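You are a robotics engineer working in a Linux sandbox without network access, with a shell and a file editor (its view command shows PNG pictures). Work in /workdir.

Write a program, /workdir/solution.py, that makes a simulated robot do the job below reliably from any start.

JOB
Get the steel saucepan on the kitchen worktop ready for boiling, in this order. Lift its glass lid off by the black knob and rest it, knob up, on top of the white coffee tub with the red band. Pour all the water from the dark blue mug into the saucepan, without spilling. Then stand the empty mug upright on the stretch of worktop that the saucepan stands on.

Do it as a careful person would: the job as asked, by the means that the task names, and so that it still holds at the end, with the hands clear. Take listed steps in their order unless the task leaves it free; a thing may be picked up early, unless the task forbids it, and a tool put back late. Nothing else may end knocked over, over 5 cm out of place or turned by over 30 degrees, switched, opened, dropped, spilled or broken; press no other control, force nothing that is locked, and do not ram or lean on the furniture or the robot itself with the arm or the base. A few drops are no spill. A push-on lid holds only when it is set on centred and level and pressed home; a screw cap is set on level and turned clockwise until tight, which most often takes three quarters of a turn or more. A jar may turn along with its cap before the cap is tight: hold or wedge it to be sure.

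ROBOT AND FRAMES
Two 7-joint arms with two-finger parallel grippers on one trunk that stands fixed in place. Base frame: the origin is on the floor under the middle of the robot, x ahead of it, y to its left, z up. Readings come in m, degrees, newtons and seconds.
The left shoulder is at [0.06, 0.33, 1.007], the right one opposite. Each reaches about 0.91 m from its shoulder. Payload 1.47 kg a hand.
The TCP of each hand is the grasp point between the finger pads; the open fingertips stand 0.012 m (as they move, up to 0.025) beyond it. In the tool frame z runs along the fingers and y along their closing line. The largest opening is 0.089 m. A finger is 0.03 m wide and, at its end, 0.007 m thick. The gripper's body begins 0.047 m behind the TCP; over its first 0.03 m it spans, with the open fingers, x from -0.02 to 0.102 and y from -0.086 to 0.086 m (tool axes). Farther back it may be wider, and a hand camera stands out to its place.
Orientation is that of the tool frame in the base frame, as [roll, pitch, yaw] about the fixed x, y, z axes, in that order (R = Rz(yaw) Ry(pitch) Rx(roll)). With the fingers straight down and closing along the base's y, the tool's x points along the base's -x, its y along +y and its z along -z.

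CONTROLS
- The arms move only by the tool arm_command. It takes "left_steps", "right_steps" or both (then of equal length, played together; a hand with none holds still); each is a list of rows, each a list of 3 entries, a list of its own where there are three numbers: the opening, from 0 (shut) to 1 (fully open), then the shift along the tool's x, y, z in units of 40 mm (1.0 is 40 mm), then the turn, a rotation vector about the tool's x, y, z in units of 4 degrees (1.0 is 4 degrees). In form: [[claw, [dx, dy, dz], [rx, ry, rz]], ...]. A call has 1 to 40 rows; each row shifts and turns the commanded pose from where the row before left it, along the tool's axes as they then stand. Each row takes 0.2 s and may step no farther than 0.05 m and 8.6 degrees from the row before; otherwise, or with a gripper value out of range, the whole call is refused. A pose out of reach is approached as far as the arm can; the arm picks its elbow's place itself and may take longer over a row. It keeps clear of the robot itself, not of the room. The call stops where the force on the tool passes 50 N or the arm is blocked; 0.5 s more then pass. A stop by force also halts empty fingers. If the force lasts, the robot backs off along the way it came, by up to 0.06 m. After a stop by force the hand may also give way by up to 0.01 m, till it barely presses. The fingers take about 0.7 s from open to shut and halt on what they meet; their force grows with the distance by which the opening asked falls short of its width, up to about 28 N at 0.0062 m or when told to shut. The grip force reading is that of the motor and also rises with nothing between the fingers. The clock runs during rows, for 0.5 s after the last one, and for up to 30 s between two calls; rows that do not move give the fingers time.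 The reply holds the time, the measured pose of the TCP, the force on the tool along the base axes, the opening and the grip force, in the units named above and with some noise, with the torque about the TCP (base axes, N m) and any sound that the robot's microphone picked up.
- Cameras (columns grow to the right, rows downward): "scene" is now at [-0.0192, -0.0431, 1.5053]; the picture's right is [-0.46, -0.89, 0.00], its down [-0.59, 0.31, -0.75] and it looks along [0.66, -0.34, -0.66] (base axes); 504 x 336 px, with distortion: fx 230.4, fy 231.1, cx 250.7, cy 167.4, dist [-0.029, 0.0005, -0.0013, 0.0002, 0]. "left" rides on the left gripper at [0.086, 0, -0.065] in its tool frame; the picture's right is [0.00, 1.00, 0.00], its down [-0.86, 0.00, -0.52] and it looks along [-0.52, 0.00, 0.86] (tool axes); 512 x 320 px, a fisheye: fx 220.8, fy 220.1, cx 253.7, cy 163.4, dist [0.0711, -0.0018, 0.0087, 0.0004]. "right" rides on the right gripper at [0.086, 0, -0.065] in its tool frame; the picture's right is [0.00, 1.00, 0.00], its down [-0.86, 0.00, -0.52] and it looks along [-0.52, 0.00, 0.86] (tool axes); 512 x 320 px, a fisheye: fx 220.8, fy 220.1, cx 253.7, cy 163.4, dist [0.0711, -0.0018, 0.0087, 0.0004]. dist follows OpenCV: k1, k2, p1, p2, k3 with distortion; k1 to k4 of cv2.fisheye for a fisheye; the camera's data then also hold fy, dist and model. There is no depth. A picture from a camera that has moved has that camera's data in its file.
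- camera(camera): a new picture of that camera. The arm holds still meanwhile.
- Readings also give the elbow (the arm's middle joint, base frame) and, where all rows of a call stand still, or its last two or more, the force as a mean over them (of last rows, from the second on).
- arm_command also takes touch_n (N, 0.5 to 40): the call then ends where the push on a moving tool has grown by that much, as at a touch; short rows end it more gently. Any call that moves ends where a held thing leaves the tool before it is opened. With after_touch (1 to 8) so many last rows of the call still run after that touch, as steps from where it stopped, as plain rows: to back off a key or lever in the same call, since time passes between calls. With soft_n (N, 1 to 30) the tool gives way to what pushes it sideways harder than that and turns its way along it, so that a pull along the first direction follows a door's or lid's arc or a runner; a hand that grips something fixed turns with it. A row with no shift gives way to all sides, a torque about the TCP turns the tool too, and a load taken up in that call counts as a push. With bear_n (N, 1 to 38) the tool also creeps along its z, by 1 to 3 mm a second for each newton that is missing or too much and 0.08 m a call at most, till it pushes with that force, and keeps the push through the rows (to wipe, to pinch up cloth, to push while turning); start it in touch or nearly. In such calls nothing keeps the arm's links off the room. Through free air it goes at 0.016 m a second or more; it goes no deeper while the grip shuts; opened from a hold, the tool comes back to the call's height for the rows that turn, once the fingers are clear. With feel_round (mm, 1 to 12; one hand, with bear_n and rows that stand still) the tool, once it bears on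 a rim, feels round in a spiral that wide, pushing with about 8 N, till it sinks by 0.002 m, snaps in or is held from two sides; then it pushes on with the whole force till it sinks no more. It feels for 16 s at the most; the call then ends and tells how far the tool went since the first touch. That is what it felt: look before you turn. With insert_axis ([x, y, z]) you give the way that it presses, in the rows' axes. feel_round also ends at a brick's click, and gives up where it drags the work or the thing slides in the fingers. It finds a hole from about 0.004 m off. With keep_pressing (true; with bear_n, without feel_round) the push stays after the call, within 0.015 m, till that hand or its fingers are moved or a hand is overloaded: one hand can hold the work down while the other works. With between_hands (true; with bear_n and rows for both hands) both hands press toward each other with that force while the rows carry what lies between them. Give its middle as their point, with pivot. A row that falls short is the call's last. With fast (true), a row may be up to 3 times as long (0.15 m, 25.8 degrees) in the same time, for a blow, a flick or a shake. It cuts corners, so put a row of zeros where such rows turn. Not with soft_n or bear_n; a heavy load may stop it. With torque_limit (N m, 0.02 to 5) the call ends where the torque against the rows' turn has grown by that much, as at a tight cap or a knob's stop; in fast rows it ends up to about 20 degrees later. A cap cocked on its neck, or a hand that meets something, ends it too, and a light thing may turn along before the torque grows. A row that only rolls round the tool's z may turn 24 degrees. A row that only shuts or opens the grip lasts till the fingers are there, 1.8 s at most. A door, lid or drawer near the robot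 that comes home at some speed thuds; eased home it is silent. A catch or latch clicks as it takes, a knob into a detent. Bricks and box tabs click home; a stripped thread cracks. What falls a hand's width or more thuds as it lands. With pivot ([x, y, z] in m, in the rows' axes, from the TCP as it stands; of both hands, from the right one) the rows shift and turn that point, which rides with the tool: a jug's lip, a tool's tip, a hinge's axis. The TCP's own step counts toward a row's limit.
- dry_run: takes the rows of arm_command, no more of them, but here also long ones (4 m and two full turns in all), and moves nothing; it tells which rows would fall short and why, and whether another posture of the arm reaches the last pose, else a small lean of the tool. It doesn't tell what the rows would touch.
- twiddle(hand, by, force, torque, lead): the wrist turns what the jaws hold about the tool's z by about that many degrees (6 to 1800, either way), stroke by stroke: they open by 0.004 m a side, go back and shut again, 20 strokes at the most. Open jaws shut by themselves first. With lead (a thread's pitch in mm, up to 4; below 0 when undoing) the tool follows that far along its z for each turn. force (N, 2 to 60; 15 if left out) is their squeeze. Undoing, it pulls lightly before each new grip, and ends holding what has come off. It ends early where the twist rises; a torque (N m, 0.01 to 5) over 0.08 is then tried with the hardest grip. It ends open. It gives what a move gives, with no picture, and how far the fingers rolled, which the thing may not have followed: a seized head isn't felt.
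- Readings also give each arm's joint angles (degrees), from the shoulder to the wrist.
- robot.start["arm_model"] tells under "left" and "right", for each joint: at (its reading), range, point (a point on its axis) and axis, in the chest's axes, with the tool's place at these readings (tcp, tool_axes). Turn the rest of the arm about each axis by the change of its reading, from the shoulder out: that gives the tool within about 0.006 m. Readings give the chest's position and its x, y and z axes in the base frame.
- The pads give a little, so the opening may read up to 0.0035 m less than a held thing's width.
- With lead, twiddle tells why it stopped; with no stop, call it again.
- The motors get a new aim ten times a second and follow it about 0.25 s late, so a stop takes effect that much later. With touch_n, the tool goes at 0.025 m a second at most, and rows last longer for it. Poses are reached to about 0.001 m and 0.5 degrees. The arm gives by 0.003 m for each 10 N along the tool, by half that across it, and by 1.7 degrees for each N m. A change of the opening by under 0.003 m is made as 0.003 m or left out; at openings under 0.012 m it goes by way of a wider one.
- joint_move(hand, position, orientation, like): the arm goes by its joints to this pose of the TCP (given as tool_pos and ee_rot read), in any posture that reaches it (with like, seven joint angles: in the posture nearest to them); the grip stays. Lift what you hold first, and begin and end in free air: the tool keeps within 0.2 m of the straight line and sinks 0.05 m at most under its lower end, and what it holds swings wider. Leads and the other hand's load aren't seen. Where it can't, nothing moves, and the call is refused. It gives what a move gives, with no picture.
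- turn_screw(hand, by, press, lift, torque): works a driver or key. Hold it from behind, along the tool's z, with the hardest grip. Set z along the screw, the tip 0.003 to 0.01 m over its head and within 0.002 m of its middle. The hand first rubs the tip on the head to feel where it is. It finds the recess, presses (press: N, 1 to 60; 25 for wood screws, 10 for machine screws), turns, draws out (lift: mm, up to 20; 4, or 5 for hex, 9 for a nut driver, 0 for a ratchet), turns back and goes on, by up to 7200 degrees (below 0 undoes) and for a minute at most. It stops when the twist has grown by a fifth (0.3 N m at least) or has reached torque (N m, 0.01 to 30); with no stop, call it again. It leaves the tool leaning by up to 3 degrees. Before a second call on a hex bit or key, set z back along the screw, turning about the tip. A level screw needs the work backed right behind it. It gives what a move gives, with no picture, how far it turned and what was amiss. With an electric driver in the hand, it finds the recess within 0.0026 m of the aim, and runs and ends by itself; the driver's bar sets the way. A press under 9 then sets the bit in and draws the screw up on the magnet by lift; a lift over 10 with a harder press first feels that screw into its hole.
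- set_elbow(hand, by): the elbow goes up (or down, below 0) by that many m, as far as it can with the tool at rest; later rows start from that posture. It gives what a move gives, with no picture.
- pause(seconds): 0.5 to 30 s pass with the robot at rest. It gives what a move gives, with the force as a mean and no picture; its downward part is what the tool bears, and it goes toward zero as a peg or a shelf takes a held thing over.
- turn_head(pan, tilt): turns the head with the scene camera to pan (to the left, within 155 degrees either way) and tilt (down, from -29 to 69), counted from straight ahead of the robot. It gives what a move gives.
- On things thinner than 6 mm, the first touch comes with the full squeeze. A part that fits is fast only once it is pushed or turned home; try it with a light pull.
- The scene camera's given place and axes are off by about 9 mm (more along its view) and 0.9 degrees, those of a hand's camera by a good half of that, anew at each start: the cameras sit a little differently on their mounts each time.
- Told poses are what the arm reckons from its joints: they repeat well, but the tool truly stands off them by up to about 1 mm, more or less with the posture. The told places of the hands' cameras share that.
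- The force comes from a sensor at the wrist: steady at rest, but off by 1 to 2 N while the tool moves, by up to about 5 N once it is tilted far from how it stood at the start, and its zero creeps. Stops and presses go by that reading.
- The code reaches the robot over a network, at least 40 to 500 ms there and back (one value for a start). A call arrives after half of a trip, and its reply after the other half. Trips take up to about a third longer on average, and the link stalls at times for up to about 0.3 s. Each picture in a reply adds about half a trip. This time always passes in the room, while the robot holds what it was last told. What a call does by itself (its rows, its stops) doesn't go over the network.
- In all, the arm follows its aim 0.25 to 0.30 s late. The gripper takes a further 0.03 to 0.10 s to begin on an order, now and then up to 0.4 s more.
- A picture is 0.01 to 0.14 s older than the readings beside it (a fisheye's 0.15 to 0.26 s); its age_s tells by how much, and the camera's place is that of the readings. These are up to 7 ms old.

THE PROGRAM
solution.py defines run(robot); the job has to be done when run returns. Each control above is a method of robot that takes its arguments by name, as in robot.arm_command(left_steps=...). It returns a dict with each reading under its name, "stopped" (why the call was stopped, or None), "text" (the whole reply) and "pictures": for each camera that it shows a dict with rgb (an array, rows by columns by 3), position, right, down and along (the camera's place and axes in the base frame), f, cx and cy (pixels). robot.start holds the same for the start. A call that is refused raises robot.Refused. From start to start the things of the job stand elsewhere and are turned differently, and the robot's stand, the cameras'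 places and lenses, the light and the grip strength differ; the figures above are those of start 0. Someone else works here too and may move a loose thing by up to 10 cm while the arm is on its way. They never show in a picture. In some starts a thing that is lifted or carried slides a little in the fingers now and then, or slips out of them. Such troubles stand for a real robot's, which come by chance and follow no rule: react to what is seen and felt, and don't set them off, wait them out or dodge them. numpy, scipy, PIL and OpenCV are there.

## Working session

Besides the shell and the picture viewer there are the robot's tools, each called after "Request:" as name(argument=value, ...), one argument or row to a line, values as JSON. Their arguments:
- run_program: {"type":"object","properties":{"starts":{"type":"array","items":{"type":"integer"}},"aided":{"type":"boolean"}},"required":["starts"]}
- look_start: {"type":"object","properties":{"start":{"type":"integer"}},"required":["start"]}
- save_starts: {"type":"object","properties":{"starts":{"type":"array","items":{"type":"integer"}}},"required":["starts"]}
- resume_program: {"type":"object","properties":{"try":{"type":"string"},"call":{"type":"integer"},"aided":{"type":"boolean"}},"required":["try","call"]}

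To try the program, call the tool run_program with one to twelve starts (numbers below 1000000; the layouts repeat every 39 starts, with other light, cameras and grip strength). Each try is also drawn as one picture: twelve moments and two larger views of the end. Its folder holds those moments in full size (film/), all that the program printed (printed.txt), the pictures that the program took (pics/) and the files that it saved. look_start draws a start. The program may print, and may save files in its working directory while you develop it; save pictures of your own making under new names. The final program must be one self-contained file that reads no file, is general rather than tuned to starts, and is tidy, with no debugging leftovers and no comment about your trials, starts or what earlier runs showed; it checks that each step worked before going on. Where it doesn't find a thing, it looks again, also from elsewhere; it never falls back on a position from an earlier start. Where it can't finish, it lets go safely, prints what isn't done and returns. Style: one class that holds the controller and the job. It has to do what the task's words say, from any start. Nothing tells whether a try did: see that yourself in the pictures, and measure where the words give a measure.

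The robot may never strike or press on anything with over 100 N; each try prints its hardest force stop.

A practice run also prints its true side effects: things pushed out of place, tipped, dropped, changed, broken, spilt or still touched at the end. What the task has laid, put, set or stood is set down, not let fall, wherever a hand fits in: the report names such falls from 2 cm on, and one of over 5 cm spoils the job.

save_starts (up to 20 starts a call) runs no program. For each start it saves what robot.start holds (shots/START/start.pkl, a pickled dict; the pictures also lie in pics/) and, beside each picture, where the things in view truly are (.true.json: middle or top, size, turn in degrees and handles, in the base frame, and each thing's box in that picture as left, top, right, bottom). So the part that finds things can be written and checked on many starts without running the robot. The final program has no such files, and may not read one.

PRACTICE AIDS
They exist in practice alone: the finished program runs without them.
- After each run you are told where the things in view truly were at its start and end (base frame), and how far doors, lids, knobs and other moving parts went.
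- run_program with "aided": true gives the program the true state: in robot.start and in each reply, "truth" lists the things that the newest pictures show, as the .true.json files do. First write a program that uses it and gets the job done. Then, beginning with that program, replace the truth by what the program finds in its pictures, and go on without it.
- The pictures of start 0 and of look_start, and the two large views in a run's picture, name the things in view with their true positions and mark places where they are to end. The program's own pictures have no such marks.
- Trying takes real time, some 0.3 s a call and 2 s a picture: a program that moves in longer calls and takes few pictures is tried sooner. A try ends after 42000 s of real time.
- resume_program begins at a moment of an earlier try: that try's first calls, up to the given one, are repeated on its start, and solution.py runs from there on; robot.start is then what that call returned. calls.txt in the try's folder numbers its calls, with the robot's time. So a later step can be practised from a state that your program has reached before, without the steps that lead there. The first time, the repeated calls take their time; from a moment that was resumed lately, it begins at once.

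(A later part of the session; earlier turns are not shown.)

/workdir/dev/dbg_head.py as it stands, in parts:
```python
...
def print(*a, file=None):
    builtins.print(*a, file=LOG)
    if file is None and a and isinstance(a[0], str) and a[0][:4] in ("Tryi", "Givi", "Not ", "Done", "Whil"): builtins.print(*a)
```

View /workdir/dev/v.png

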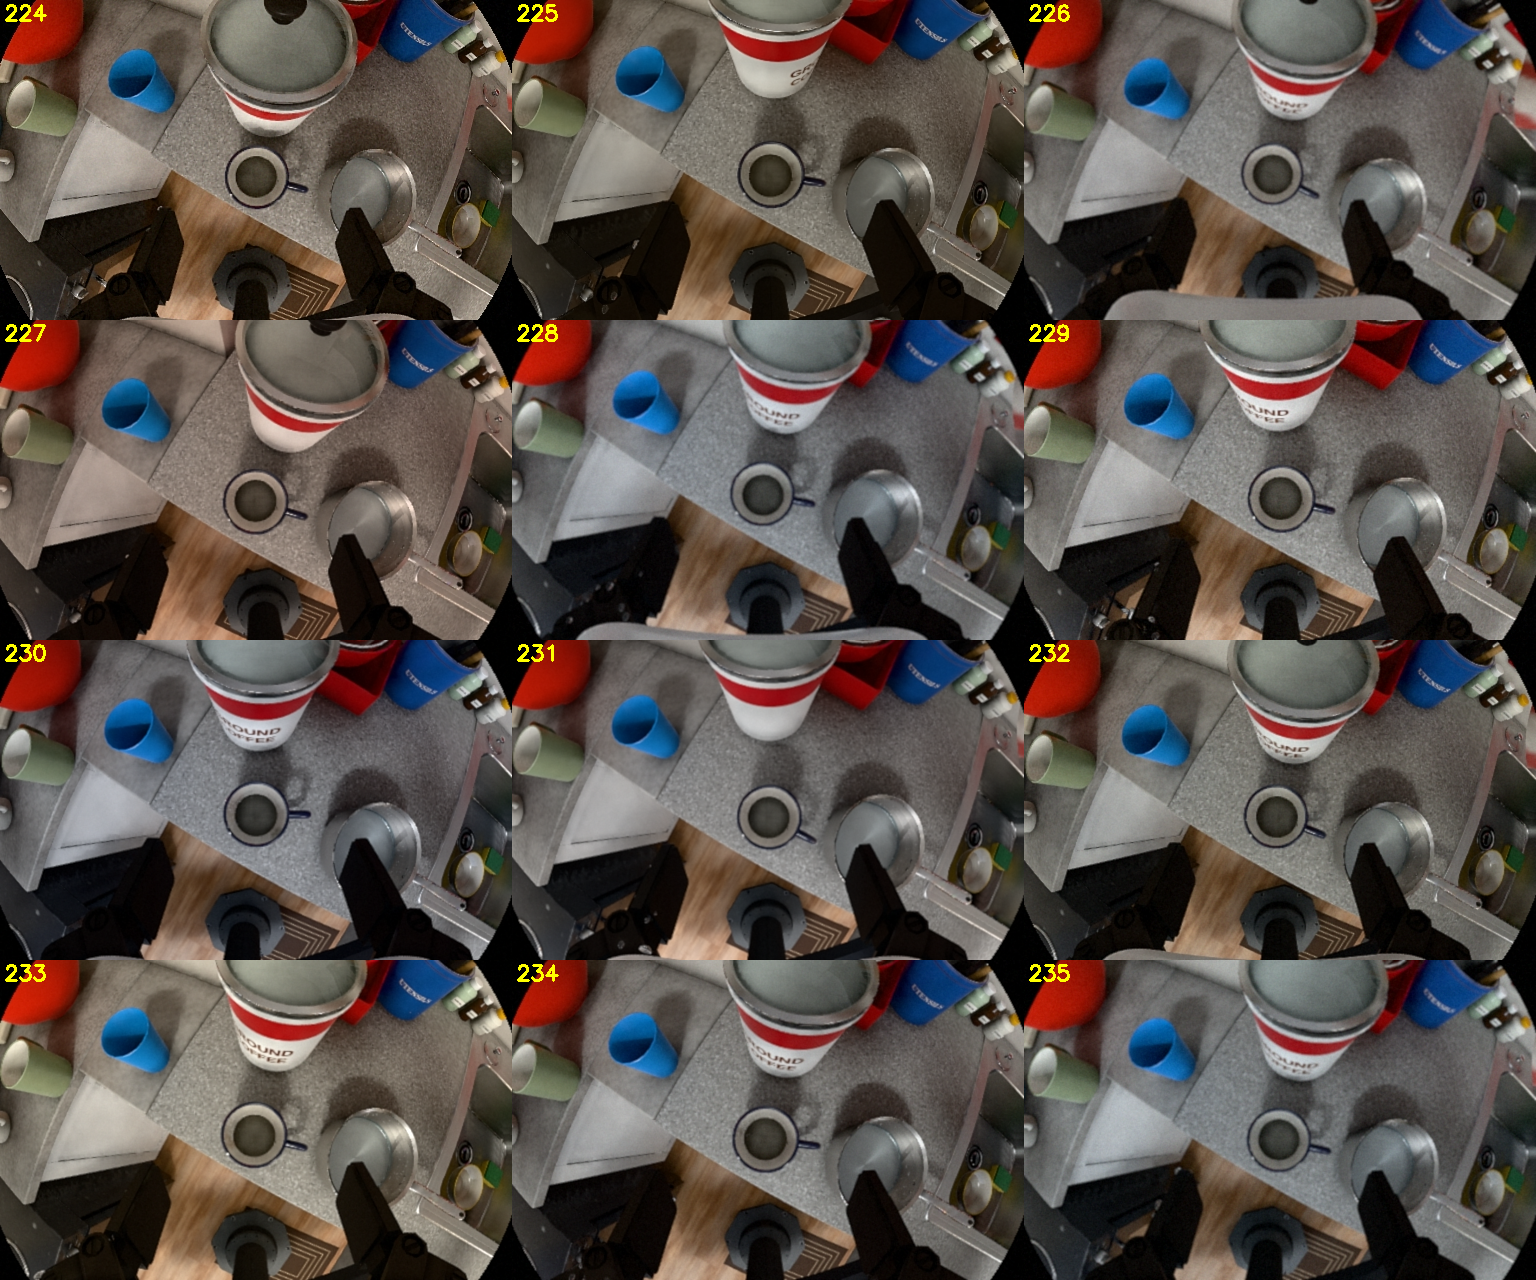

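Request:
run_program(
  starts=[236,237,238,239,240,241,242,243,244,245,246,247],
)

```text
start 236: the program ran to its end; ended at 194 s after 93 calls; force stops 0; side effects: none; picture: runs/044_start236/film.png
truly, at the start (base frame, m): saucepan lid middle [0.509, -0.382, 1.008], turned -135.0 degrees; coffee tub middle [0.747, -0.275, 1.004], turned 47.0 degrees; mug middle [0.573, -0.224, 0.959], turned 146.0 degrees; saucepan middle [0.459, -0.432, 0.951], turned -135.0 degrees; left kitchen worktop top [0.715, -0.442, 0.91], turned -135.0 degrees; striped dish towel middle [0.593, -0.467, 1.379], its own corners [[0.585, -0.452, 1.164], [0.586, -0.508, 1.18], [0.524, -0.45, 1.581], [0.643, -0.446, 1.492]], 14% lying open; lid middle [0.747, -0.275, 1.096], turned 47.0 degrees
truly, at the end (base frame, m): saucepan lid middle [0.75, -0.274, 1.126], turned -135.0 degrees; coffee tub middle [0.747, -0.275, 1.004], turned 47.0 degrees; mug middle [0.586, -0.249, 0.959], turned -128.0 degrees; saucepan middle [0.459, -0.432, 0.951], turned -135.0 degrees; left kitchen worktop top [0.715, -0.442, 0.91], turned -135.0 degrees; lid middle [0.747, -0.275, 1.096], turned 47.0 degrees; plastic cup middle [0.778, -0.085, 0.965], turned -135.0 degrees; striped dish towel middle [0.593, -0.467, 1.379], its own corners [[0.585, -0.452, 1.164], [0.586, -0.508, 1.18], [0.524, -0.45, 1.581], [0.643, -0.446, 1.492]], 14% lying open
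Done.

start 237: the program ran to its end; ended at 211 s after 100 calls; force stops 0; side effects: none; picture: runs/044_start237/film.png
truly, at the start (base frame, m): saucepan lid middle [0.509, -0.311, 1.008], turned -135.0 degrees; coffee tub middle [0.783, -0.212, 1.004], turned -127.0 degrees; mug middle [0.62, -0.089, 0.959], turned -43.0 degrees; saucepan middle [0.459, -0.361, 0.951], turned -135.0 degrees; left kitchen worktop top [0.715, -0.372, 0.91], turned -135.0 degrees; striped dish towel middle [0.593, -0.397, 1.379], its own corners [[0.585, -0.381, 1.164], [0.586, -0.437, 1.18], [0.524, -0.379, 1.581], [0.643, -0.375, 1.492]], 14% lying open
truly, at the end (base frame, m): saucepan lid middle [0.783, -0.21, 1.126], turned -134.0 degrees; coffee tub middle [0.783, -0.212, 1.004], turned -127.0 degrees; mug middle [0.59, -0.174, 0.959], turned -115.0 degrees; saucepan middle [0.459, -0.361, 0.951], turned -135.0 degrees; left kitchen worktop top [0.715, -0.372, 0.91], turned -135.0 degrees; lid middle [0.783, -0.212, 1.096], turned -127.0 degrees; striped dish towel middle [0.593, -0.397, 1.379], its own corners [[0.585, -0.381, 1.164], [0.586, -0.437, 1.18], [0.524, -0.379, 1.581], [0.643, -0.375, 1.492]], 14% lying open; plastic cup middle [0.778, -0.014, 0.965], turned -135.0 degrees
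Done.

start 238: the program ran to its end; ended at 274 s after 121 calls; force stops 0; side effects: none; picture: runs/044_start238/film.png
truly, at the start (base frame, m): saucepan lid middle [0.509, -0.311, 1.008], turned -135.0 degrees; coffee tub middle [0.753, -0.237, 1.004], turned -135.0 degrees; mug middle [0.672, -0.119, 0.959], turned 30.0 degrees; saucepan middle [0.459, -0.361, 0.951], turned -135.0 degrees; left kitchen worktop top [0.715, -0.371, 0.91], turned -135.0 degrees; striped dish towel middle [0.593, -0.397, 1.379], its own corners [[0.585, -0.381, 1.164], [0.586, -0.437, 1.18], [0.524, -0.379, 1.581], [0.644, -0.375, 1.492]], 14% lying open
truly, at the end (base frame, m): saucepan lid middle [0.752, -0.237, 1.126], turned -135.0 degrees; coffee tub middle [0.753, -0.237, 1.004], turned -135.0 degrees; mug middle [0.589, -0.175, 0.959], turned -114.0 degrees; saucepan middle [0.459, -0.361, 0.951], turned -135.0 degrees; left kitchen worktop top [0.715, -0.371, 0.91], turned -135.0 degrees; lid middle [0.753, -0.237, 1.096], turned -135.0 degrees; striped dish towel middle [0.593, -0.397, 1.379], its own corners [[0.585, -0.381, 1.164], [0.586, -0.437, 1.18], [0.524, -0.379, 1.581], [0.644, -0.375, 1.492]], 14% lying open; plastic cup middle [0.778, -0.014, 0.965], turned -135.0 degrees
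Done.

start 239: the program ran to its end; ended at 203 s after 98 calls; force stops 0; side effects: none; picture: runs/044_start239/film.png
truly, at the start (base frame, m): saucepan lid middle [0.544, -0.276, 1.008], turned -135.0 degrees; coffee tub middle [0.788, -0.202, 1.004], turned -135.0 degrees; mug middle [0.688, -0.075, 0.959], turned -3.0 degrees; saucepan middle [0.494, -0.326, 0.951], turned -135.0 degrees; left kitchen worktop top [0.75, -0.336, 0.91], turned -135.0 degrees; striped dish towel middle [0.629, -0.361, 1.379], its own corners [[0.62, -0.345, 1.164], [0.622, -0.402, 1.18], [0.559, -0.344, 1.581], [0.679, -0.34, 1.492]], 14% lying open; lid middle [0.788, -0.202, 1.096], turned -135.0 degrees; plastic cup middle [0.813, 0.021, 0.965], turned -135.0 degrees
truly, at the end (base frame, m): saucepan lid middle [0.792, -0.202, 1.126], turned -135.0 degrees; coffee tub middle [0.788, -0.202, 1.004], turned -136.0 degrees; mug middle [0.629, -0.137, 0.959], turned -118.0 degrees; saucepan middle [0.494, -0.326, 0.951], turned -135.0 degrees; left kitchen worktop top [0.75, -0.336, 0.91], turned -135.0 degrees; lid middle [0.788, -0.202, 1.096], turned -136.0 degrees; striped dish towel middle [0.629, -0.361, 1.379], its own corners [[0.62, -0.345, 1.164], [0.622, -0.402, 1.18], [0.559, -0.344, 1.581], [0.679, -0.34, 1.492]], 14% lying open; plastic cup middle [0.813, 0.021, 0.965], turned -135.0 degrees
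Done.

start 240: the program ran to its end; ended at 235 s after 121 calls; force stops 0; side effects: none; picture: runs/044_start240/film.png
truly, at the start (base frame, m): saucepan lid middle [0.544, -0.347, 1.008], turned -135.0 degrees; coffee tub middle [0.788, -0.272, 1.004], turned -135.0 degrees; mug middle [0.638, -0.193, 0.959], turned 63.0 degrees; saucepan middle [0.494, -0.397, 0.951], turned -135.0 degrees; left kitchen worktop top [0.75, -0.407, 0.91], turned -135.0 degrees; striped dish towel middle [0.629, -0.432, 1.379], its own corners [[0.62, -0.416, 1.164], [0.622, -0.473, 1.18], [0.559, -0.415, 1.581], [0.679, -0.41, 1.492]], 14% lying open
truly, at the end (base frame, m): saucepan lid middle [0.791, -0.27, 1.126], turned -135.0 degrees; coffee tub middle [0.788, -0.273, 1.004], turned -136.0 degrees; mug middle [0.628, -0.211, 0.959], turned -127.0 degrees; saucepan middle [0.494, -0.396, 0.951], turned -135.0 degrees; left kitchen worktop top [0.75, -0.407, 0.91], turned -135.0 degrees; lid middle [0.788, -0.273, 1.096], turned -136.0 degrees; plastic cup middle [0.813, -0.049, 0.965], turned -135.0 degrees; striped dish towel middle [0.629, -0.432, 1.379], its own corners [[0.62, -0.416, 1.164], [0.622, -0.473, 1.18], [0.559, -0.415, 1.581], [0.679, -0.41, 1.492]], 14% lying open
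Done.

start 241: the program ran to its end; ended at 189 s after 96 calls; force stops 0; side effects: none; picture: runs/044_start241/film.png
truly, at the start (base frame, m): saucepan lid middle [0.509, -0.311, 1.008], turned -135.0 degrees; coffee tub middle [0.738, -0.22, 1.004], turned 143.0 degrees; mug middle [0.584, -0.143, 0.959], turned -110.0 degrees; saucepan middle [0.459, -0.361, 0.951], turned -135.0 degrees; left kitchen worktop top [0.715, -0.371, 0.91], turned -135.0 degrees; striped dish towel middle [0.593, -0.397, 1.379], its own corners [[0.585, -0.381, 1.164], [0.586, -0.437, 1.18], [0.524, -0.379, 1.581], [0.644, -0.375, 1.492]], 14% lying open
truly, at the end (base frame, m): saucepan lid middle [0.743, -0.22, 1.126], turned -135.0 degrees; coffee tub middle [0.738, -0.221, 1.004], turned 143.0 degrees; mug middle [0.586, -0.173, 0.959], turned -118.0 degrees; saucepan middle [0.459, -0.361, 0.951], turned -135.0 degrees; left kitchen worktop top [0.715, -0.371, 0.91], turned -135.0 degrees; lid middle [0.738, -0.221, 1.096], turned 143.0 degrees; striped dish towel middle [0.593, -0.397, 1.379], its own corners [[0.585, -0.381, 1.164], [0.586, -0.437, 1.18], [0.524, -0.379, 1.581], [0.644, -0.375, 1.492]], 14% lying open; plastic cup middle [0.778, -0.014, 0.965], turned -135.0 degrees
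Trying again: the lid slipped out of the fingers
Done.

start 242: the program ran to its end; ended at 245 s after 100 calls; force stops 0; side effects: none; picture: runs/044_start242/film.png
truly, at the start (base frame, m): saucepan lid middle [0.509, -0.311, 1.008], turned -135.0 degrees; coffee tub middle [0.753, -0.237, 1.004], turned -135.0 degrees; mug middle [0.616, -0.113, 0.959], turned -174.0 degrees; saucepan middle [0.459, -0.361, 0.951], turned -135.0 degrees; left kitchen worktop top [0.715, -0.371, 0.91], turned -135.0 degrees; striped dish towel middle [0.593, -0.397, 1.379], its own corners [[0.585, -0.381, 1.164], [0.586, -0.437, 1.18], [0.524, -0.379, 1.581], [0.644, -0.375, 1.492]], 14% lying open
truly, at the end (base frame, m): saucepan lid middle [0.757, -0.236, 1.126], turned -132.0 degrees; coffee tub middle [0.753, -0.236, 1.004], turned -134.0 degrees; mug middle [0.596, -0.179, 0.959], turned -112.0 degrees; saucepan middle [0.459, -0.361, 0.951], turned -135.0 degrees; left kitchen worktop top [0.715, -0.371, 0.91], turned -135.0 degrees; lid middle [0.753, -0.236, 1.096], turned -134.0 degrees; striped dish towel middle [0.593, -0.397, 1.379], its own corners [[0.585, -0.381, 1.164], [0.586, -0.437, 1.18], [0.524, -0.379, 1.581], [0.644, -0.375, 1.492]], 14% lying open; plastic cup middle [0.778, -0.014, 0.965], turned -135.0 degrees
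Done.

start 243: the program ran to its end; ended at 200 s after 102 calls; force stops 0; side effects: none; picture: runs/044_start243/film.png
truly, at the start (base frame, m): saucepan lid middle [0.509, -0.311, 1.008], turned -135.0 degrees; coffee tub middle [0.753, -0.237, 1.004], turned -135.0 degrees; mug middle [0.645, -0.088, 0.959], turned -29.0 degrees; saucepan middle [0.459, -0.361, 0.951], turned -135.0 degrees; left kitchen worktop top [0.715, -0.372, 0.91], turned -135.0 degrees; striped dish towel middle [0.593, -0.397, 1.379], its own corners [[0.585, -0.381, 1.164], [0.586, -0.437, 1.18], [0.524, -0.379, 1.581], [0.643, -0.375, 1.492]], 14% lying open
truly, at the end (base frame, m): saucepan lid middle [0.755, -0.236, 1.126], turned -135.0 degrees; coffee tub middle [0.753, -0.237, 1.004], turned -135.0 degrees; mug middle [0.615, -0.175, 0.959], turned -103.0 degrees; saucepan middle [0.459, -0.361, 0.951], turned -135.0 degrees; left kitchen worktop top [0.715, -0.372, 0.91], turned -135.0 degrees; lid middle [0.753, -0.237, 1.096], turned -135.0 degrees; striped dish towel middle [0.593, -0.397, 1.379], its own corners [[0.585, -0.381, 1.164], [0.586, -0.437, 1.18], [0.524, -0.379, 1.581], [0.643, -0.375, 1.492]], 14% lying open; plastic cup middle [0.778, -0.014, 0.965], turned -135.0 degrees
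Done.

start 244: the program ran to its end; ended at 253 s after 122 calls; force stops 0; side effects: none; picture: runs/044_start244/film.png
truly, at the start (base frame, m): saucepan lid middle [0.509, -0.311, 1.008], turned -135.0 degrees; coffee tub middle [0.753, -0.237, 1.004], turned -135.0 degrees; mug middle [0.627, -0.116, 0.959], turned 55.0 degrees; saucepan middle [0.459, -0.361, 0.951], turned -135.0 degrees; left kitchen worktop top [0.715, -0.371, 0.91], turned -135.0 degrees; striped dish towel middle [0.593, -0.397, 1.379], its own corners [[0.585, -0.381, 1.164], [0.586, -0.437, 1.18], [0.524, -0.379, 1.581], [0.644, -0.375, 1.492]], 14% lying open
truly, at the end (base frame, m): saucepan lid middle [0.751, -0.236, 1.126], turned -135.0 degrees; coffee tub middle [0.753, -0.237, 1.004], turned -135.0 degrees; mug middle [0.589, -0.175, 0.959], turned -121.0 degrees; saucepan middle [0.459, -0.361, 0.951], turned -135.0 degrees; left kitchen worktop top [0.715, -0.371, 0.91], turned -135.0 degrees; lid middle [0.753, -0.237, 1.096], turned -135.0 degrees; striped dish towel middle [0.593, -0.397, 1.379], its own corners [[0.585, -0.381, 1.164], [0.586, -0.437, 1.18], [0.524, -0.379, 1.581], [0.644, -0.375, 1.492]], 14% lying open; plastic cup middle [0.778, -0.014, 0.965], turned -135.0 degrees
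Done.

start 245: the program ran to its end; ended at 200 s after 100 calls; force stops 0; side effects: none; picture: runs/044_start245/film.png
truly, at the start (base frame, m): saucepan lid middle [0.58, -0.311, 1.008], turned -135.0 degrees; coffee tub middle [0.844, -0.225, 1.004], turned 42.0 degrees; mug middle [0.681, -0.157, 0.959], turned 137.0 degrees; saucepan middle [0.53, -0.361, 0.951], turned -135.0 degrees; left kitchen worktop top [0.785, -0.371, 0.91], turned -135.0 degrees; striped dish towel middle [0.664, -0.397, 1.379], its own corners [[0.655, -0.381, 1.164], [0.657, -0.437, 1.18], [0.595, -0.379, 1.581], [0.714, -0.375, 1.492]], 14% lying open
truly, at the end (base frame, m): saucepan lid middle [0.846, -0.224, 1.126], turned -132.0 degrees; coffee tub middle [0.844, -0.225, 1.004], turned 41.0 degrees; mug middle [0.674, -0.188, 0.959], turned -118.0 degrees; saucepan middle [0.53, -0.361, 0.951], turned -135.0 degrees; left kitchen worktop top [0.785, -0.371, 0.91], turned -135.0 degrees; striped dish towel middle [0.664, -0.397, 1.379], its own corners [[0.655, -0.381, 1.164], [0.657, -0.437, 1.18], [0.595, -0.379, 1.581], [0.714, -0.375, 1.492]], 14% lying open; lid middle [0.844, -0.225, 1.096], turned 41.0 degrees; plastic cup middle [0.849, -0.014, 0.965], turned -135.0 degrees
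Done.

start 246: the program ran to its end; ended at 202 s after 98 calls; force stops 0; side effects: none; picture: runs/044_start246/film.png
truly, at the start (base frame, m): saucepan lid middle [0.545, -0.346, 1.008], turned -135.0 degrees; coffee tub middle [0.788, -0.272, 1.004], turned -135.0 degrees; mug middle [0.641, -0.154, 0.959], turned -53.0 degrees; saucepan middle [0.495, -0.396, 0.951], turned -135.0 degrees; left kitchen worktop top [0.75, -0.407, 0.91], turned -135.0 degrees
truly, at the end (base frame, m): saucepan lid middle [0.79, -0.272, 1.126], turned -135.0 degrees; coffee tub middle [0.788, -0.272, 1.004], turned -135.0 degrees; mug middle [0.633, -0.206, 0.959], turned -108.0 degrees; saucepan middle [0.495, -0.396, 0.951], turned -135.0 degrees; left kitchen worktop top [0.75, -0.407, 0.91], turned -135.0 degrees; lid middle [0.788, -0.272, 1.096], turned -135.0 degrees; plastic cup middle [0.813, -0.049, 0.965], turned -135.0 degrees; striped dish towel middle [0.629, -0.432, 1.379], its own corners [[0.62, -0.416, 1.164], [0.622, -0.473, 1.18], [0.559, -0.415, 1.581], [0.679, -0.41, 1.492]], 14% lying open
Done.

start 247: the program ran to its end; ended at 211 s after 101 calls; force stops 0; side effects: none; picture: runs/044_start247/film.png
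truly, at the start (base frame, m): saucepan lid middle [0.509, -0.311, 1.008], turned -135.0 degrees; coffee tub middle [0.772, -0.219, 1.004], turned 130.0 degrees; mug middle [0.631, -0.125, 0.959], turned -152.0 degrees; saucepan middle [0.459, -0.361, 0.951], turned -135.0 degrees; left kitchen worktop top [0.715, -0.371, 0.91], turned -135.0 degrees; striped dish towel middle [0.593, -0.397, 1.379], its own corners [[0.585, -0.381, 1.164], [0.586, -0.437, 1.18], [0.524, -0.379, 1.581], [0.644, -0.375, 1.492]], 14% lying open
truly, at the end (base frame, m): saucepan lid middle [0.775, -0.219, 1.126], turned -132.0 degrees; coffee tub middle [0.772, -0.219, 1.004], turned 129.0 degrees; mug middle [0.61, -0.173, 0.959], turned -106.0 degrees; saucepan middle [0.459, -0.361, 0.951], turned -135.0 degrees; left kitchen worktop top [0.715, -0.371, 0.91], turned -135.0 degrees; lid middle [0.772, -0.219, 1.096], turned 129.0 degrees; striped dish towel middle [0.593, -0.397, 1.379], its own corners [[0.585, -0.381, 1.164], [0.586, -0.437, 1.18], [0.524, -0.379, 1.581], [0.644, -0.375, 1.492]], 14% lying open; plastic cup middle [0.778, -0.014, 0.965], turned -135.0 degrees
Done.
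```

Request:
run_program(
  starts=[248,249,250,251,252,253,254,255,256,257,258,259],
)

```text
start 248: the program ran to its end; ended at 168 s after 79 calls; force stops 0; side effects: none; picture: runs/045_start248/film.png
truly, at the start (base frame, m): saucepan lid middle [0.545, -0.346, 1.008], turned -135.0 degrees; coffee tub middle [0.768, -0.283, 1.004], turned 49.0 degrees; mug middle [0.682, -0.127, 0.959], turned -112.0 degrees; saucepan middle [0.495, -0.396, 0.951], turned -135.0 degrees; left kitchen worktop top [0.75, -0.407, 0.91], turned -135.0 degrees; striped dish towel middle [0.629, -0.432, 1.379], its own corners [[0.62, -0.416, 1.164], [0.622, -0.473, 1.18], [0.559, -0.415, 1.581], [0.679, -0.41, 1.492]], 14% lying open
truly, at the end (base frame, m): saucepan lid middle [0.768, -0.281, 1.126], turned -136.0 degrees; coffee tub middle [0.768, -0.283, 1.004], turned 49.0 degrees; mug middle [0.621, -0.207, 0.959], turned -116.0 degrees; saucepan middle [0.495, -0.396, 0.951], turned -135.0 degrees; left kitchen worktop top [0.75, -0.407, 0.91], turned -135.0 degrees; lid middle [0.768, -0.283, 1.096], turned 49.0 degrees; plastic cup middle [0.813, -0.049, 0.965], turned -135.0 degrees; striped dish towel middle [0.629, -0.432, 1.379], its own corners [[0.62, -0.416, 1.164], [0.622, -0.473, 1.18], [0.559, -0.415, 1.581], [0.679, -0.41, 1.492]], 14% lying open
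Done.

start 249: the program ran to its end; ended at 220 s after 94 calls; force stops 0; side effects: none; picture: runs/045_start249/film.png
truly, at the start (base frame, m): saucepan lid middle [0.509, -0.382, 1.008], turned -135.0 degrees; coffee tub middle [0.753, -0.308, 1.004], turned -135.0 degrees; mug middle [0.628, -0.21, 0.959], turned 31.0 degrees; saucepan middle [0.459, -0.432, 0.951], turned -135.0 degrees; left kitchen worktop top [0.715, -0.442, 0.91], turned -135.0 degrees; striped dish towel middle [0.593, -0.467, 1.379], its own corners [[0.585, -0.452, 1.164], [0.586, -0.508, 1.18], [0.524, -0.45, 1.581], [0.643, -0.446, 1.492]], 14% lying open
truly, at the end (base frame, m): saucepan lid middle [0.754, -0.308, 1.126], turned -136.0 degrees; coffee tub middle [0.753, -0.307, 1.004], turned -135.0 degrees; mug middle [0.594, -0.248, 0.959], turned -113.0 degrees; saucepan middle [0.459, -0.432, 0.951], turned -135.0 degrees; left kitchen worktop top [0.715, -0.442, 0.91], turned -135.0 degrees; lid middle [0.753, -0.307, 1.096], turned -135.0 degrees; plastic cup middle [0.778, -0.085, 0.965], turned -135.0 degrees; striped dish towel middle [0.593, -0.467, 1.379], its own corners [[0.585, -0.452, 1.164], [0.586, -0.508, 1.18], [0.524, -0.45, 1.581], [0.643, -0.446, 1.492]], 14% lying open
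Done.

start 250: the program ran to its end; ended at 216 s after 107 calls; force stops 0; side effects: none; picture: runs/045_start250/film.png
truly, at the start (base frame, m): saucepan lid middle [0.509, -0.311, 1.008], turned -135.0 degrees; coffee tub middle [0.753, -0.237, 1.004], turned -135.0 degrees; mug middle [0.629, -0.134, 0.959], turned 21.0 degrees; saucepan middle [0.459, -0.361, 0.951], turned -135.0 degrees; left kitchen worktop top [0.715, -0.372, 0.91], turned -135.0 degrees; lid middle [0.753, -0.237, 1.096], turned -135.0 degrees; striped dish towel middle [0.593, -0.397, 1.379], its own corners [[0.585, -0.381, 1.164], [0.586, -0.437, 1.18], [0.524, -0.379, 1.581], [0.643, -0.375, 1.492]], 14% lying open; plastic cup middle [0.778, -0.014, 0.965], turned -135.0 degrees
truly, at the end (base frame, m): saucepan lid middle [0.751, -0.237, 1.126], turned -132.0 degrees; coffee tub middle [0.753, -0.237, 1.004], turned -135.0 degrees; mug middle [0.583, -0.175, 0.959], turned -116.0 degrees; saucepan middle [0.459, -0.361, 0.951], turned -135.0 degrees; left kitchen worktop top [0.715, -0.372, 0.91], turned -135.0 degrees; lid middle [0.753, -0.237, 1.096], turned -135.0 degrees; striped dish towel middle [0.593, -0.397, 1.379], its own corners [[0.585, -0.381, 1.164], [0.586, -0.437, 1.18], [0.524, -0.379, 1.581], [0.643, -0.375, 1.492]], 14% lying open; plastic cup middle [0.778, -0.014, 0.965], turned -135.0 degrees
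Done.

start 251: the program ran to its end; ended at 245 s after 112 calls; force stops 0; side effects: none; picture: runs/045_start251/film.png
truly, at the start (base frame, m): saucepan lid middle [0.651, -0.311, 1.008], turned -135.0 degrees; coffee tub middle [0.895, -0.237, 1.004], turned -135.0 degrees; mug middle [0.802, -0.097, 0.959], turned 22.0 degrees; saucepan middle [0.601, -0.361, 0.951], turned -135.0 degrees; left kitchen worktop top [0.856, -0.371, 0.91], turned -135.0 degrees
truly, at the end (base frame, m): saucepan lid middle [0.895, -0.236, 1.126], turned -133.0 degrees; coffee tub middle [0.894, -0.237, 1.004], turned -136.0 degrees; mug middle [0.733, -0.178, 0.959], turned -125.0 degrees; saucepan middle [0.601, -0.361, 0.951], turned -135.0 degrees; left kitchen worktop top [0.856, -0.371, 0.91], turned -135.0 degrees; striped dish towel middle [0.735, -0.396, 1.379], its own corners [[0.726, -0.381, 1.164], [0.728, -0.437, 1.18], [0.665, -0.379, 1.581], [0.785, -0.375, 1.492]], 14% lying open; lid middle [0.894, -0.237, 1.096], turned -136.0 degrees
Done.

start 252: the program ran to its end; ended at 210 s after 102 calls; force stops 0; side effects: none; picture: runs/045_start252/film.png
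truly, at the start (base frame, m): saucepan lid middle [0.509, -0.311, 1.008], turned -135.0 degrees; coffee tub middle [0.753, -0.237, 1.004], turned -135.0 degrees; mug middle [0.625, -0.111, 0.959], turned -174.0 degrees; saucepan middle [0.459, -0.361, 0.951], turned -135.0 degrees; left kitchen worktop top [0.715, -0.372, 0.91], turned -135.0 degrees; striped dish towel middle [0.593, -0.397, 1.379], its own corners [[0.585, -0.381, 1.164], [0.586, -0.437, 1.18], [0.524, -0.379, 1.581], [0.643, -0.375, 1.492]], 14% lying open
truly, at the end (base frame, m): saucepan lid middle [0.759, -0.235, 1.126], turned -135.0 degrees; coffee tub middle [0.753, -0.237, 1.004], turned -135.0 degrees; mug middle [0.591, -0.175, 0.959], turned -120.0 degrees; saucepan middle [0.459, -0.361, 0.951], turned -135.0 degrees; left kitchen worktop top [0.715, -0.372, 0.91], turned -135.0 degrees; lid middle [0.753, -0.237, 1.096], turned -135.0 degrees; striped dish towel middle [0.593, -0.397, 1.379], its own corners [[0.585, -0.381, 1.164], [0.586, -0.437, 1.18], [0.524, -0.379, 1.581], [0.643, -0.375, 1.492]], 14% lying open; plastic cup middle [0.778, -0.014, 0.965], turned -135.0 degrees
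Done.

start 253: the program ran to its end; ended at 202 s after 98 calls; force stops 0; side effects: none; picture: runs/045_start253/film.png
truly, at the start (base frame, m): saucepan lid middle [0.509, -0.311, 1.008], turned -135.0 degrees; coffee tub middle [0.753, -0.237, 1.004], turned -135.0 degrees; mug middle [0.645, -0.122, 0.959], turned -26.0 degrees; saucepan middle [0.459, -0.361, 0.951], turned -135.0 degrees; left kitchen worktop top [0.715, -0.371, 0.91], turned -135.0 degrees; striped dish towel middle [0.593, -0.397, 1.379], its own corners [[0.585, -0.381, 1.164], [0.586, -0.437, 1.18], [0.524, -0.379, 1.581], [0.644, -0.375, 1.492]], 14% lying open; lid middle [0.753, -0.237, 1.096], turned -135.0 degrees; plastic cup middle [0.778, -0.014, 0.965], turned -135.0 degrees
truly, at the end (base frame, m): saucepan lid middle [0.754, -0.236, 1.126], turned -135.0 degrees; coffee tub middle [0.753, -0.237, 1.004], turned -135.0 degrees; mug middle [0.605, -0.171, 0.959], turned -104.0 degrees; saucepan middle [0.459, -0.361, 0.951], turned -135.0 degrees; left kitchen worktop top [0.715, -0.371, 0.91], turned -135.0 degrees; lid middle [0.753, -0.237, 1.096], turned -135.0 degrees; striped dish towel middle [0.593, -0.397, 1.379], its own corners [[0.585, -0.381, 1.164], [0.586, -0.437, 1.18], [0.524, -0.379, 1.581], [0.644, -0.375, 1.492]], 14% lying open; plastic cup middle [0.778, -0.014, 0.965], turned -135.0 degrees
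Done.

start 254: the program ran to its end; ended at 211 s after 97 calls; force stops 0; side effects: none; picture: runs/045_start254/film.png
truly, at the start (base frame, m): saucepan lid middle [0.545, -0.276, 1.008], turned -135.0 degrees; coffee tub middle [0.824, -0.158, 1.004], turned -132.0 degrees; mug middle [0.681, -0.074, 0.959], turned -4.0 degrees; saucepan middle [0.495, -0.326, 0.951], turned -135.0 degrees; left kitchen worktop top [0.75, -0.336, 0.91], turned -135.0 degrees; striped dish towel middle [0.629, -0.361, 1.379], its own corners [[0.62, -0.345, 1.164], [0.622, -0.402, 1.18], [0.559, -0.344, 1.581], [0.679, -0.34, 1.492]], 14% lying open; lid middle [0.824, -0.158, 1.096], turned -132.0 degrees
truly, at the end (base frame, m): saucepan lid middle [0.825, -0.158, 1.126], turned -132.0 degrees; coffee tub middle [0.824, -0.157, 1.004], turned -132.0 degrees; mug middle [0.625, -0.137, 0.959], turned -117.0 degrees; saucepan middle [0.495, -0.326, 0.951], turned -135.0 degrees; left kitchen worktop top [0.75, -0.336, 0.91], turned -135.0 degrees; striped dish towel middle [0.629, -0.361, 1.379], its own corners [[0.62, -0.345, 1.164], [0.622, -0.402, 1.18], [0.559, -0.344, 1.581], [0.679, -0.34, 1.492]], 14% lying open; lid middle [0.824, -0.157, 1.096], turned -132.0 degrees; plastic cup middle [0.813, 0.021, 0.965], turned -135.0 degrees
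Done.

start 255: the program ran to its end; ended at 252 s after 116 calls; force stops 0; side effects: none; picture: runs/045_start255/film.png
truly, at the start (base frame, m): saucepan lid middle [0.509, -0.311, 1.008], turned -135.0 degrees; coffee tub middle [0.721, -0.281, 1.004], turned -45.0 degrees; mug middle [0.667, -0.111, 0.959], turned 61.0 degrees; saucepan middle [0.459, -0.361, 0.951], turned -135.0 degrees; left kitchen worktop top [0.715, -0.371, 0.91], turned -135.0 degrees; striped dish towel middle [0.593, -0.397, 1.379], its own corners [[0.585, -0.381, 1.164], [0.586, -0.437, 1.18], [0.524, -0.379, 1.581], [0.644, -0.375, 1.492]], 14% lying open
truly, at the end (base frame, m): saucepan lid middle [0.721, -0.28, 1.126], turned -135.0 degrees; coffee tub middle [0.721, -0.281, 1.004], turned -45.0 degrees; mug middle [0.6, -0.182, 0.959], turned -117.0 degrees; saucepan middle [0.459, -0.361, 0.951], turned -135.0 degrees; left kitchen worktop top [0.715, -0.371, 0.91], turned -135.0 degrees; lid middle [0.721, -0.281, 1.096], turned -45.0 degrees; striped dish towel middle [0.593, -0.397, 1.379], its own corners [[0.585, -0.381, 1.164], [0.586, -0.437, 1.18], [0.524, -0.379, 1.581], [0.644, -0.375, 1.492]], 14% lying open; plastic cup middle [0.778, -0.014, 0.965], turned -135.0 degrees
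Done.

start 256: the program ran to its end; ended at 195 s after 100 calls; force stops 0; side effects: none; picture: runs/045_start256/film.png
truly, at the start (base frame, m): saucepan lid middle [0.509, -0.311, 1.008], turned -135.0 degrees; coffee tub middle [0.735, -0.259, 1.004], turned 40.0 degrees; mug middle [0.614, -0.129, 0.959], turned -24.0 degrees; saucepan middle [0.459, -0.361, 0.951], turned -135.0 degrees; left kitchen worktop top [0.715, -0.371, 0.91], turned -135.0 degrees; striped dish towel middle [0.593, -0.397, 1.379], its own corners [[0.585, -0.381, 1.164], [0.586, -0.437, 1.18], [0.524, -0.379, 1.581], [0.644, -0.375, 1.492]], 14% lying open
truly, at the end (base frame, m): saucepan lid middle [0.733, -0.26, 1.126], turned -135.0 degrees; coffee tub middle [0.735, -0.258, 1.004], turned 42.0 degrees; mug middle [0.592, -0.168, 0.959], turned -108.0 degrees; saucepan middle [0.459, -0.361, 0.951], turned -135.0 degrees; left kitchen worktop top [0.715, -0.371, 0.91], turned -135.0 degrees; lid middle [0.735, -0.258, 1.096], turned 42.0 degrees; striped dish towel middle [0.593, -0.397, 1.379], its own corners [[0.585, -0.381, 1.164], [0.586, -0.437, 1.18], [0.524, -0.379, 1.581], [0.644, -0.375, 1.492]], 14% lying open; plastic cup middle [0.778, -0.014, 0.965], turned -135.0 degrees
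Done.

start 257: the program ran to its end; ended at 234 s after 118 calls; force stops 0; side effects: none; picture: runs/045_start257/film.png
truly, at the start (base frame, m): saucepan lid middle [0.545, -0.346, 1.008], turned -135.0 degrees; coffee tub middle [0.788, -0.272, 1.004], turned -135.0 degrees; mug middle [0.681, -0.175, 0.959], turned 60.0 degrees; saucepan middle [0.495, -0.396, 0.951], turned -135.0 degrees; left kitchen worktop top [0.75, -0.407, 0.91], turned -135.0 degrees; striped dish towel middle [0.629, -0.432, 1.379], its own corners [[0.62, -0.416, 1.164], [0.622, -0.473, 1.18], [0.559, -0.415, 1.581], [0.679, -0.41, 1.492]], 14% lying open
truly, at the end (base frame, m): saucepan lid middle [0.79, -0.273, 1.126], turned -135.0 degrees; coffee tub middle [0.788, -0.272, 1.004], turned -135.0 degrees; mug middle [0.638, -0.207, 0.959], turned -106.0 degrees; saucepan middle [0.495, -0.396, 0.951], turned -135.0 degrees; left kitchen worktop top [0.75, -0.407, 0.91], turned -135.0 degrees; lid middle [0.788, -0.272, 1.096], turned -135.0 degrees; plastic cup middle [0.813, -0.049, 0.965], turned -135.0 degrees; striped dish towel middle [0.629, -0.432, 1.379], its own corners [[0.62, -0.416, 1.164], [0.622, -0.473, 1.18], [0.559, -0.415, 1.581], [0.679, -0.41, 1.492]], 14% lying open
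Done.

start 258: the program ran to its end; ended at 192 s after 98 calls; force stops 0; side effects: none; picture: runs/045_start258/film.png
truly, at the start (base frame, m): saucepan lid middle [0.509, -0.382, 1.008], turned -135.0 degrees; coffee tub middle [0.742, -0.315, 1.004], turned 122.0 degrees; mug middle [0.563, -0.229, 0.959], turned -53.0 degrees; saucepan middle [0.459, -0.432, 0.951], turned -135.0 degrees; left kitchen worktop top [0.715, -0.442, 0.91], turned -135.0 degrees; striped dish towel middle [0.593, -0.467, 1.379], its own corners [[0.585, -0.452, 1.164], [0.586, -0.508, 1.18], [0.524, -0.45, 1.581], [0.643, -0.446, 1.492]], 14% lying open; lid middle [0.742, -0.315, 1.096], turned 122.0 degrees
truly, at the end (base frame, m): saucepan lid middle [0.743, -0.316, 1.126], turned -135.0 degrees; coffee tub middle [0.742, -0.315, 1.004], turned 122.0 degrees; mug middle [0.58, -0.246, 0.959], turned -138.0 degrees; saucepan middle [0.459, -0.432, 0.951], turned -135.0 degrees; left kitchen worktop top [0.715, -0.442, 0.91], turned -135.0 degrees; lid middle [0.742, -0.315, 1.096], turned 122.0 degrees; plastic cup middle [0.778, -0.085, 0.965], turned -135.0 degrees; striped dish towel middle [0.593, -0.467, 1.379], its own corners [[0.585, -0.452, 1.164], [0.586, -0.508, 1.18], [0.524, -0.45, 1.581], [0.643, -0.446, 1.492]], 14% lying open
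Done.

start 259: the program ran to its end; ended at 222 s after 96 calls; force stops 0; side effects: none; picture: runs/045_start259/film.png
truly, at the start (base frame, m): saucepan lid middle [0.545, -0.346, 1.008], turned -135.0 degrees; coffee tub middle [0.803, -0.258, 1.004], turned -52.0 degrees; mug middle [0.683, -0.116, 0.959], turned -13.0 degrees; saucepan middle [0.495, -0.396, 0.951], turned -135.0 degrees; left kitchen worktop top [0.75, -0.407, 0.91], turned -135.0 degrees; striped dish towel middle [0.629, -0.432, 1.379], its own corners [[0.62, -0.416, 1.164], [0.622, -0.473, 1.18], [0.559, -0.415, 1.581], [0.679, -0.41, 1.492]], 14% lying open
truly, at the end (base frame, m): saucepan lid middle [0.803, -0.258, 1.126], turned -135.0 degrees; coffee tub middle [0.803, -0.258, 1.004], turned -52.0 degrees; mug middle [0.626, -0.206, 0.959], turned -117.0 degrees; saucepan middle [0.495, -0.396, 0.951], turned -135.0 degrees; left kitchen worktop top [0.75, -0.407, 0.91], turned -135.0 degrees; lid middle [0.803, -0.258, 1.096], turned -52.0 degrees; plastic cup middle [0.813, -0.049, 0.965], turned -135.0 degrees; striped dish towel middle [0.629, -0.432, 1.379], its own corners [[0.62, -0.416, 1.164], [0.622, -0.473, 1.18], [0.559, -0.415, 1.581], [0.679, -0.41, 1.492]], 14% lying open
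Done.
```

```bash
cd /workdir && cmp solution.py dev/final_v3.py && echo same && ls runs | tail -3
```

```text
same
045_start257
045_start258
045_start259
```

Request:
run_program(
  starts=[260,261,262],
)

```text
start 260: the program ran to its end; ended at 164 s after 77 calls; force stops 0; side effects: none; picture: runs/046_start260/film.png
truly, at the start (base frame, m): saucepan lid middle [0.509, -0.382, 1.008], turned -135.0 degrees; coffee tub middle [0.753, -0.308, 1.004], turned -135.0 degrees; mug middle [0.582, -0.217, 0.959], turned -95.0 degrees; saucepan middle [0.459, -0.432, 0.951], turned -135.0 degrees; left kitchen worktop top [0.715, -0.442, 0.91], turned -135.0 degrees; striped dish towel middle [0.593, -0.467, 1.379], its own corners [[0.585, -0.452, 1.164], [0.586, -0.508, 1.18], [0.524, -0.45, 1.581], [0.643, -0.446, 1.492]], 14% lying open
truly, at the end (base frame, m): saucepan lid middle [0.756, -0.306, 1.126], turned -135.0 degrees; coffee tub middle [0.753, -0.308, 1.004], turned -135.0 degrees; mug middle [0.598, -0.246, 0.959], turned -107.0 degrees; saucepan middle [0.459, -0.432, 0.951], turned -135.0 degrees; left kitchen worktop top [0.715, -0.442, 0.91], turned -135.0 degrees; lid middle [0.753, -0.308, 1.096], turned -135.0 degrees; plastic cup middle [0.778, -0.085, 0.965], turned -135.0 degrees; striped dish towel middle [0.593, -0.467, 1.379], its own corners [[0.585, -0.452, 1.164], [0.586, -0.508, 1.18], [0.524, -0.45, 1.581], [0.643, -0.446, 1.492]], 14% lying open
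Done.

start 261: the program ran to its end; ended at 154 s after 78 calls; force stops 0; side effects: none; picture: runs/046_start261/film.png
truly, at the start (base frame, m): saucepan lid middle [0.509, -0.311, 1.008], turned -135.0 degrees; coffee tub middle [0.753, -0.237, 1.004], turned -135.0 degrees; mug middle [0.661, -0.067, 0.959], turned -121.0 degrees; saucepan middle [0.459, -0.361, 0.951], turned -135.0 degrees; left kitchen worktop top [0.715, -0.371, 0.91], turned -135.0 degrees; striped dish towel middle [0.593, -0.397, 1.379], its own corners [[0.585, -0.381, 1.164], [0.586, -0.437, 1.18], [0.524, -0.379, 1.581], [0.644, -0.375, 1.492]], 14% lying open; plastic cup middle [0.778, -0.014, 0.965], turned -135.0 degrees; lid middle [0.753, -0.237, 1.096], turned -135.0 degrees
truly, at the end (base frame, m): saucepan lid middle [0.756, -0.237, 1.126], turned -135.0 degrees; coffee tub middle [0.753, -0.237, 1.004], turned -136.0 degrees; mug middle [0.589, -0.176, 0.959], turned -122.0 degrees; saucepan middle [0.459, -0.361, 0.951], turned -135.0 degrees; left kitchen worktop top [0.715, -0.371, 0.91], turned -135.0 degrees; lid middle [0.753, -0.237, 1.096], turned -136.0 degrees; striped dish towel middle [0.593, -0.397, 1.379], its own corners [[0.585, -0.381, 1.164], [0.586, -0.437, 1.18], [0.524, -0.379, 1.581], [0.644, -0.375, 1.492]], 14% lying open; plastic cup middle [0.778, -0.014, 0.965], turned -135.0 degrees
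Done.

start 262: the program ran to its end; ended at 235 s after 99 calls; force stops 0; side effects: none; picture: runs/046_start262/film.png
truly, at the start (base frame, m): saucepan lid middle [0.509, -0.311, 1.008], turned -135.0 degrees; coffee tub middle [0.728, -0.223, 1.004], turned -111.0 degrees; mug middle [0.616, -0.092, 0.959], turned -158.0 degrees; saucepan middle [0.459, -0.361, 0.951], turned -135.0 degrees; left kitchen worktop top [0.715, -0.372, 0.91], turned -135.0 degrees; lid middle [0.728, -0.223, 1.096], turned -111.0 degrees; striped dish towel middle [0.593, -0.397, 1.379], its own corners [[0.585, -0.381, 1.164], [0.586, -0.437, 1.18], [0.524, -0.379, 1.581], [0.643, -0.375, 1.492]], 14% lying open; plastic cup middle [0.778, -0.014, 0.965], turned -135.0 degrees
truly, at the end (base frame, m): saucepan lid middle [0.728, -0.221, 1.126], turned -135.0 degrees; coffee tub middle [0.728, -0.223, 1.004], turned -112.0 degrees; mug middle [0.585, -0.172, 0.959], turned -117.0 degrees; saucepan middle [0.459, -0.361, 0.951], turned -135.0 degrees; left kitchen worktop top [0.715, -0.372, 0.91], turned -135.0 degrees; lid middle [0.728, -0.223, 1.096], turned -112.0 degrees; striped dish towel middle [0.593, -0.397, 1.379], its own corners [[0.585, -0.381, 1.164], [0.586, -0.437, 1.18], [0.524, -0.379, 1.581], [0.643, -0.375, 1.492]], 14% lying open; plastic cup middle [0.778, -0.014, 0.965], turned -135.0 degrees
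Done.
```

```bash
cd /workdir && cmp solution.py dev/final_v3.py && echo same && grep -c . runs/04[3-6]_*/printed.txt | grep -v ':1$'; cat runs/04[3-6]_*/printed.txt | sort | uniq -c; python - <<'E'
import cv2,glob,numpy as np
ims=[]
for d in sorted(glob.glob('runs/04[456]_*')):
    fs=sorted(glob.glob(d+'/pics/*right.png'))
    im=cv2.imread(fs[-2])[0:270,170:470].copy(); cv2.putText(im,d[-3:],(4,20),0,.7,(0,255,255),2); ims.append(im)
print(len(ims))
ims+= [np.zeros_like(ims[0])]*(30-len(ims))
cv2.imwrite('dev/v.png',np.vstack([np.hstack(ims[i:i+6]) for i in range(0,30,6)]))
E
cut -c1-100 runs/044_start241/calls.txt | sed -n 14,26p
```

```text
same
runs/044_start241/printed.txt:2
     39 Done.
      1 Trying again: the lid slipped out of the fingers
27
14 25.8 s arm_command
15 26.0 s camera
16 28.2 s arm_command
17 29.9 s arm_command
18 31.6 s arm_command
19 33.5 s arm_command
20 36.4 s arm_command
21 39.3 s arm_command
22 39.5 s camera
23 41.9 s arm_command
24 42.1 s camera
25 44.5 s arm_command
26 44.7 s camera
```

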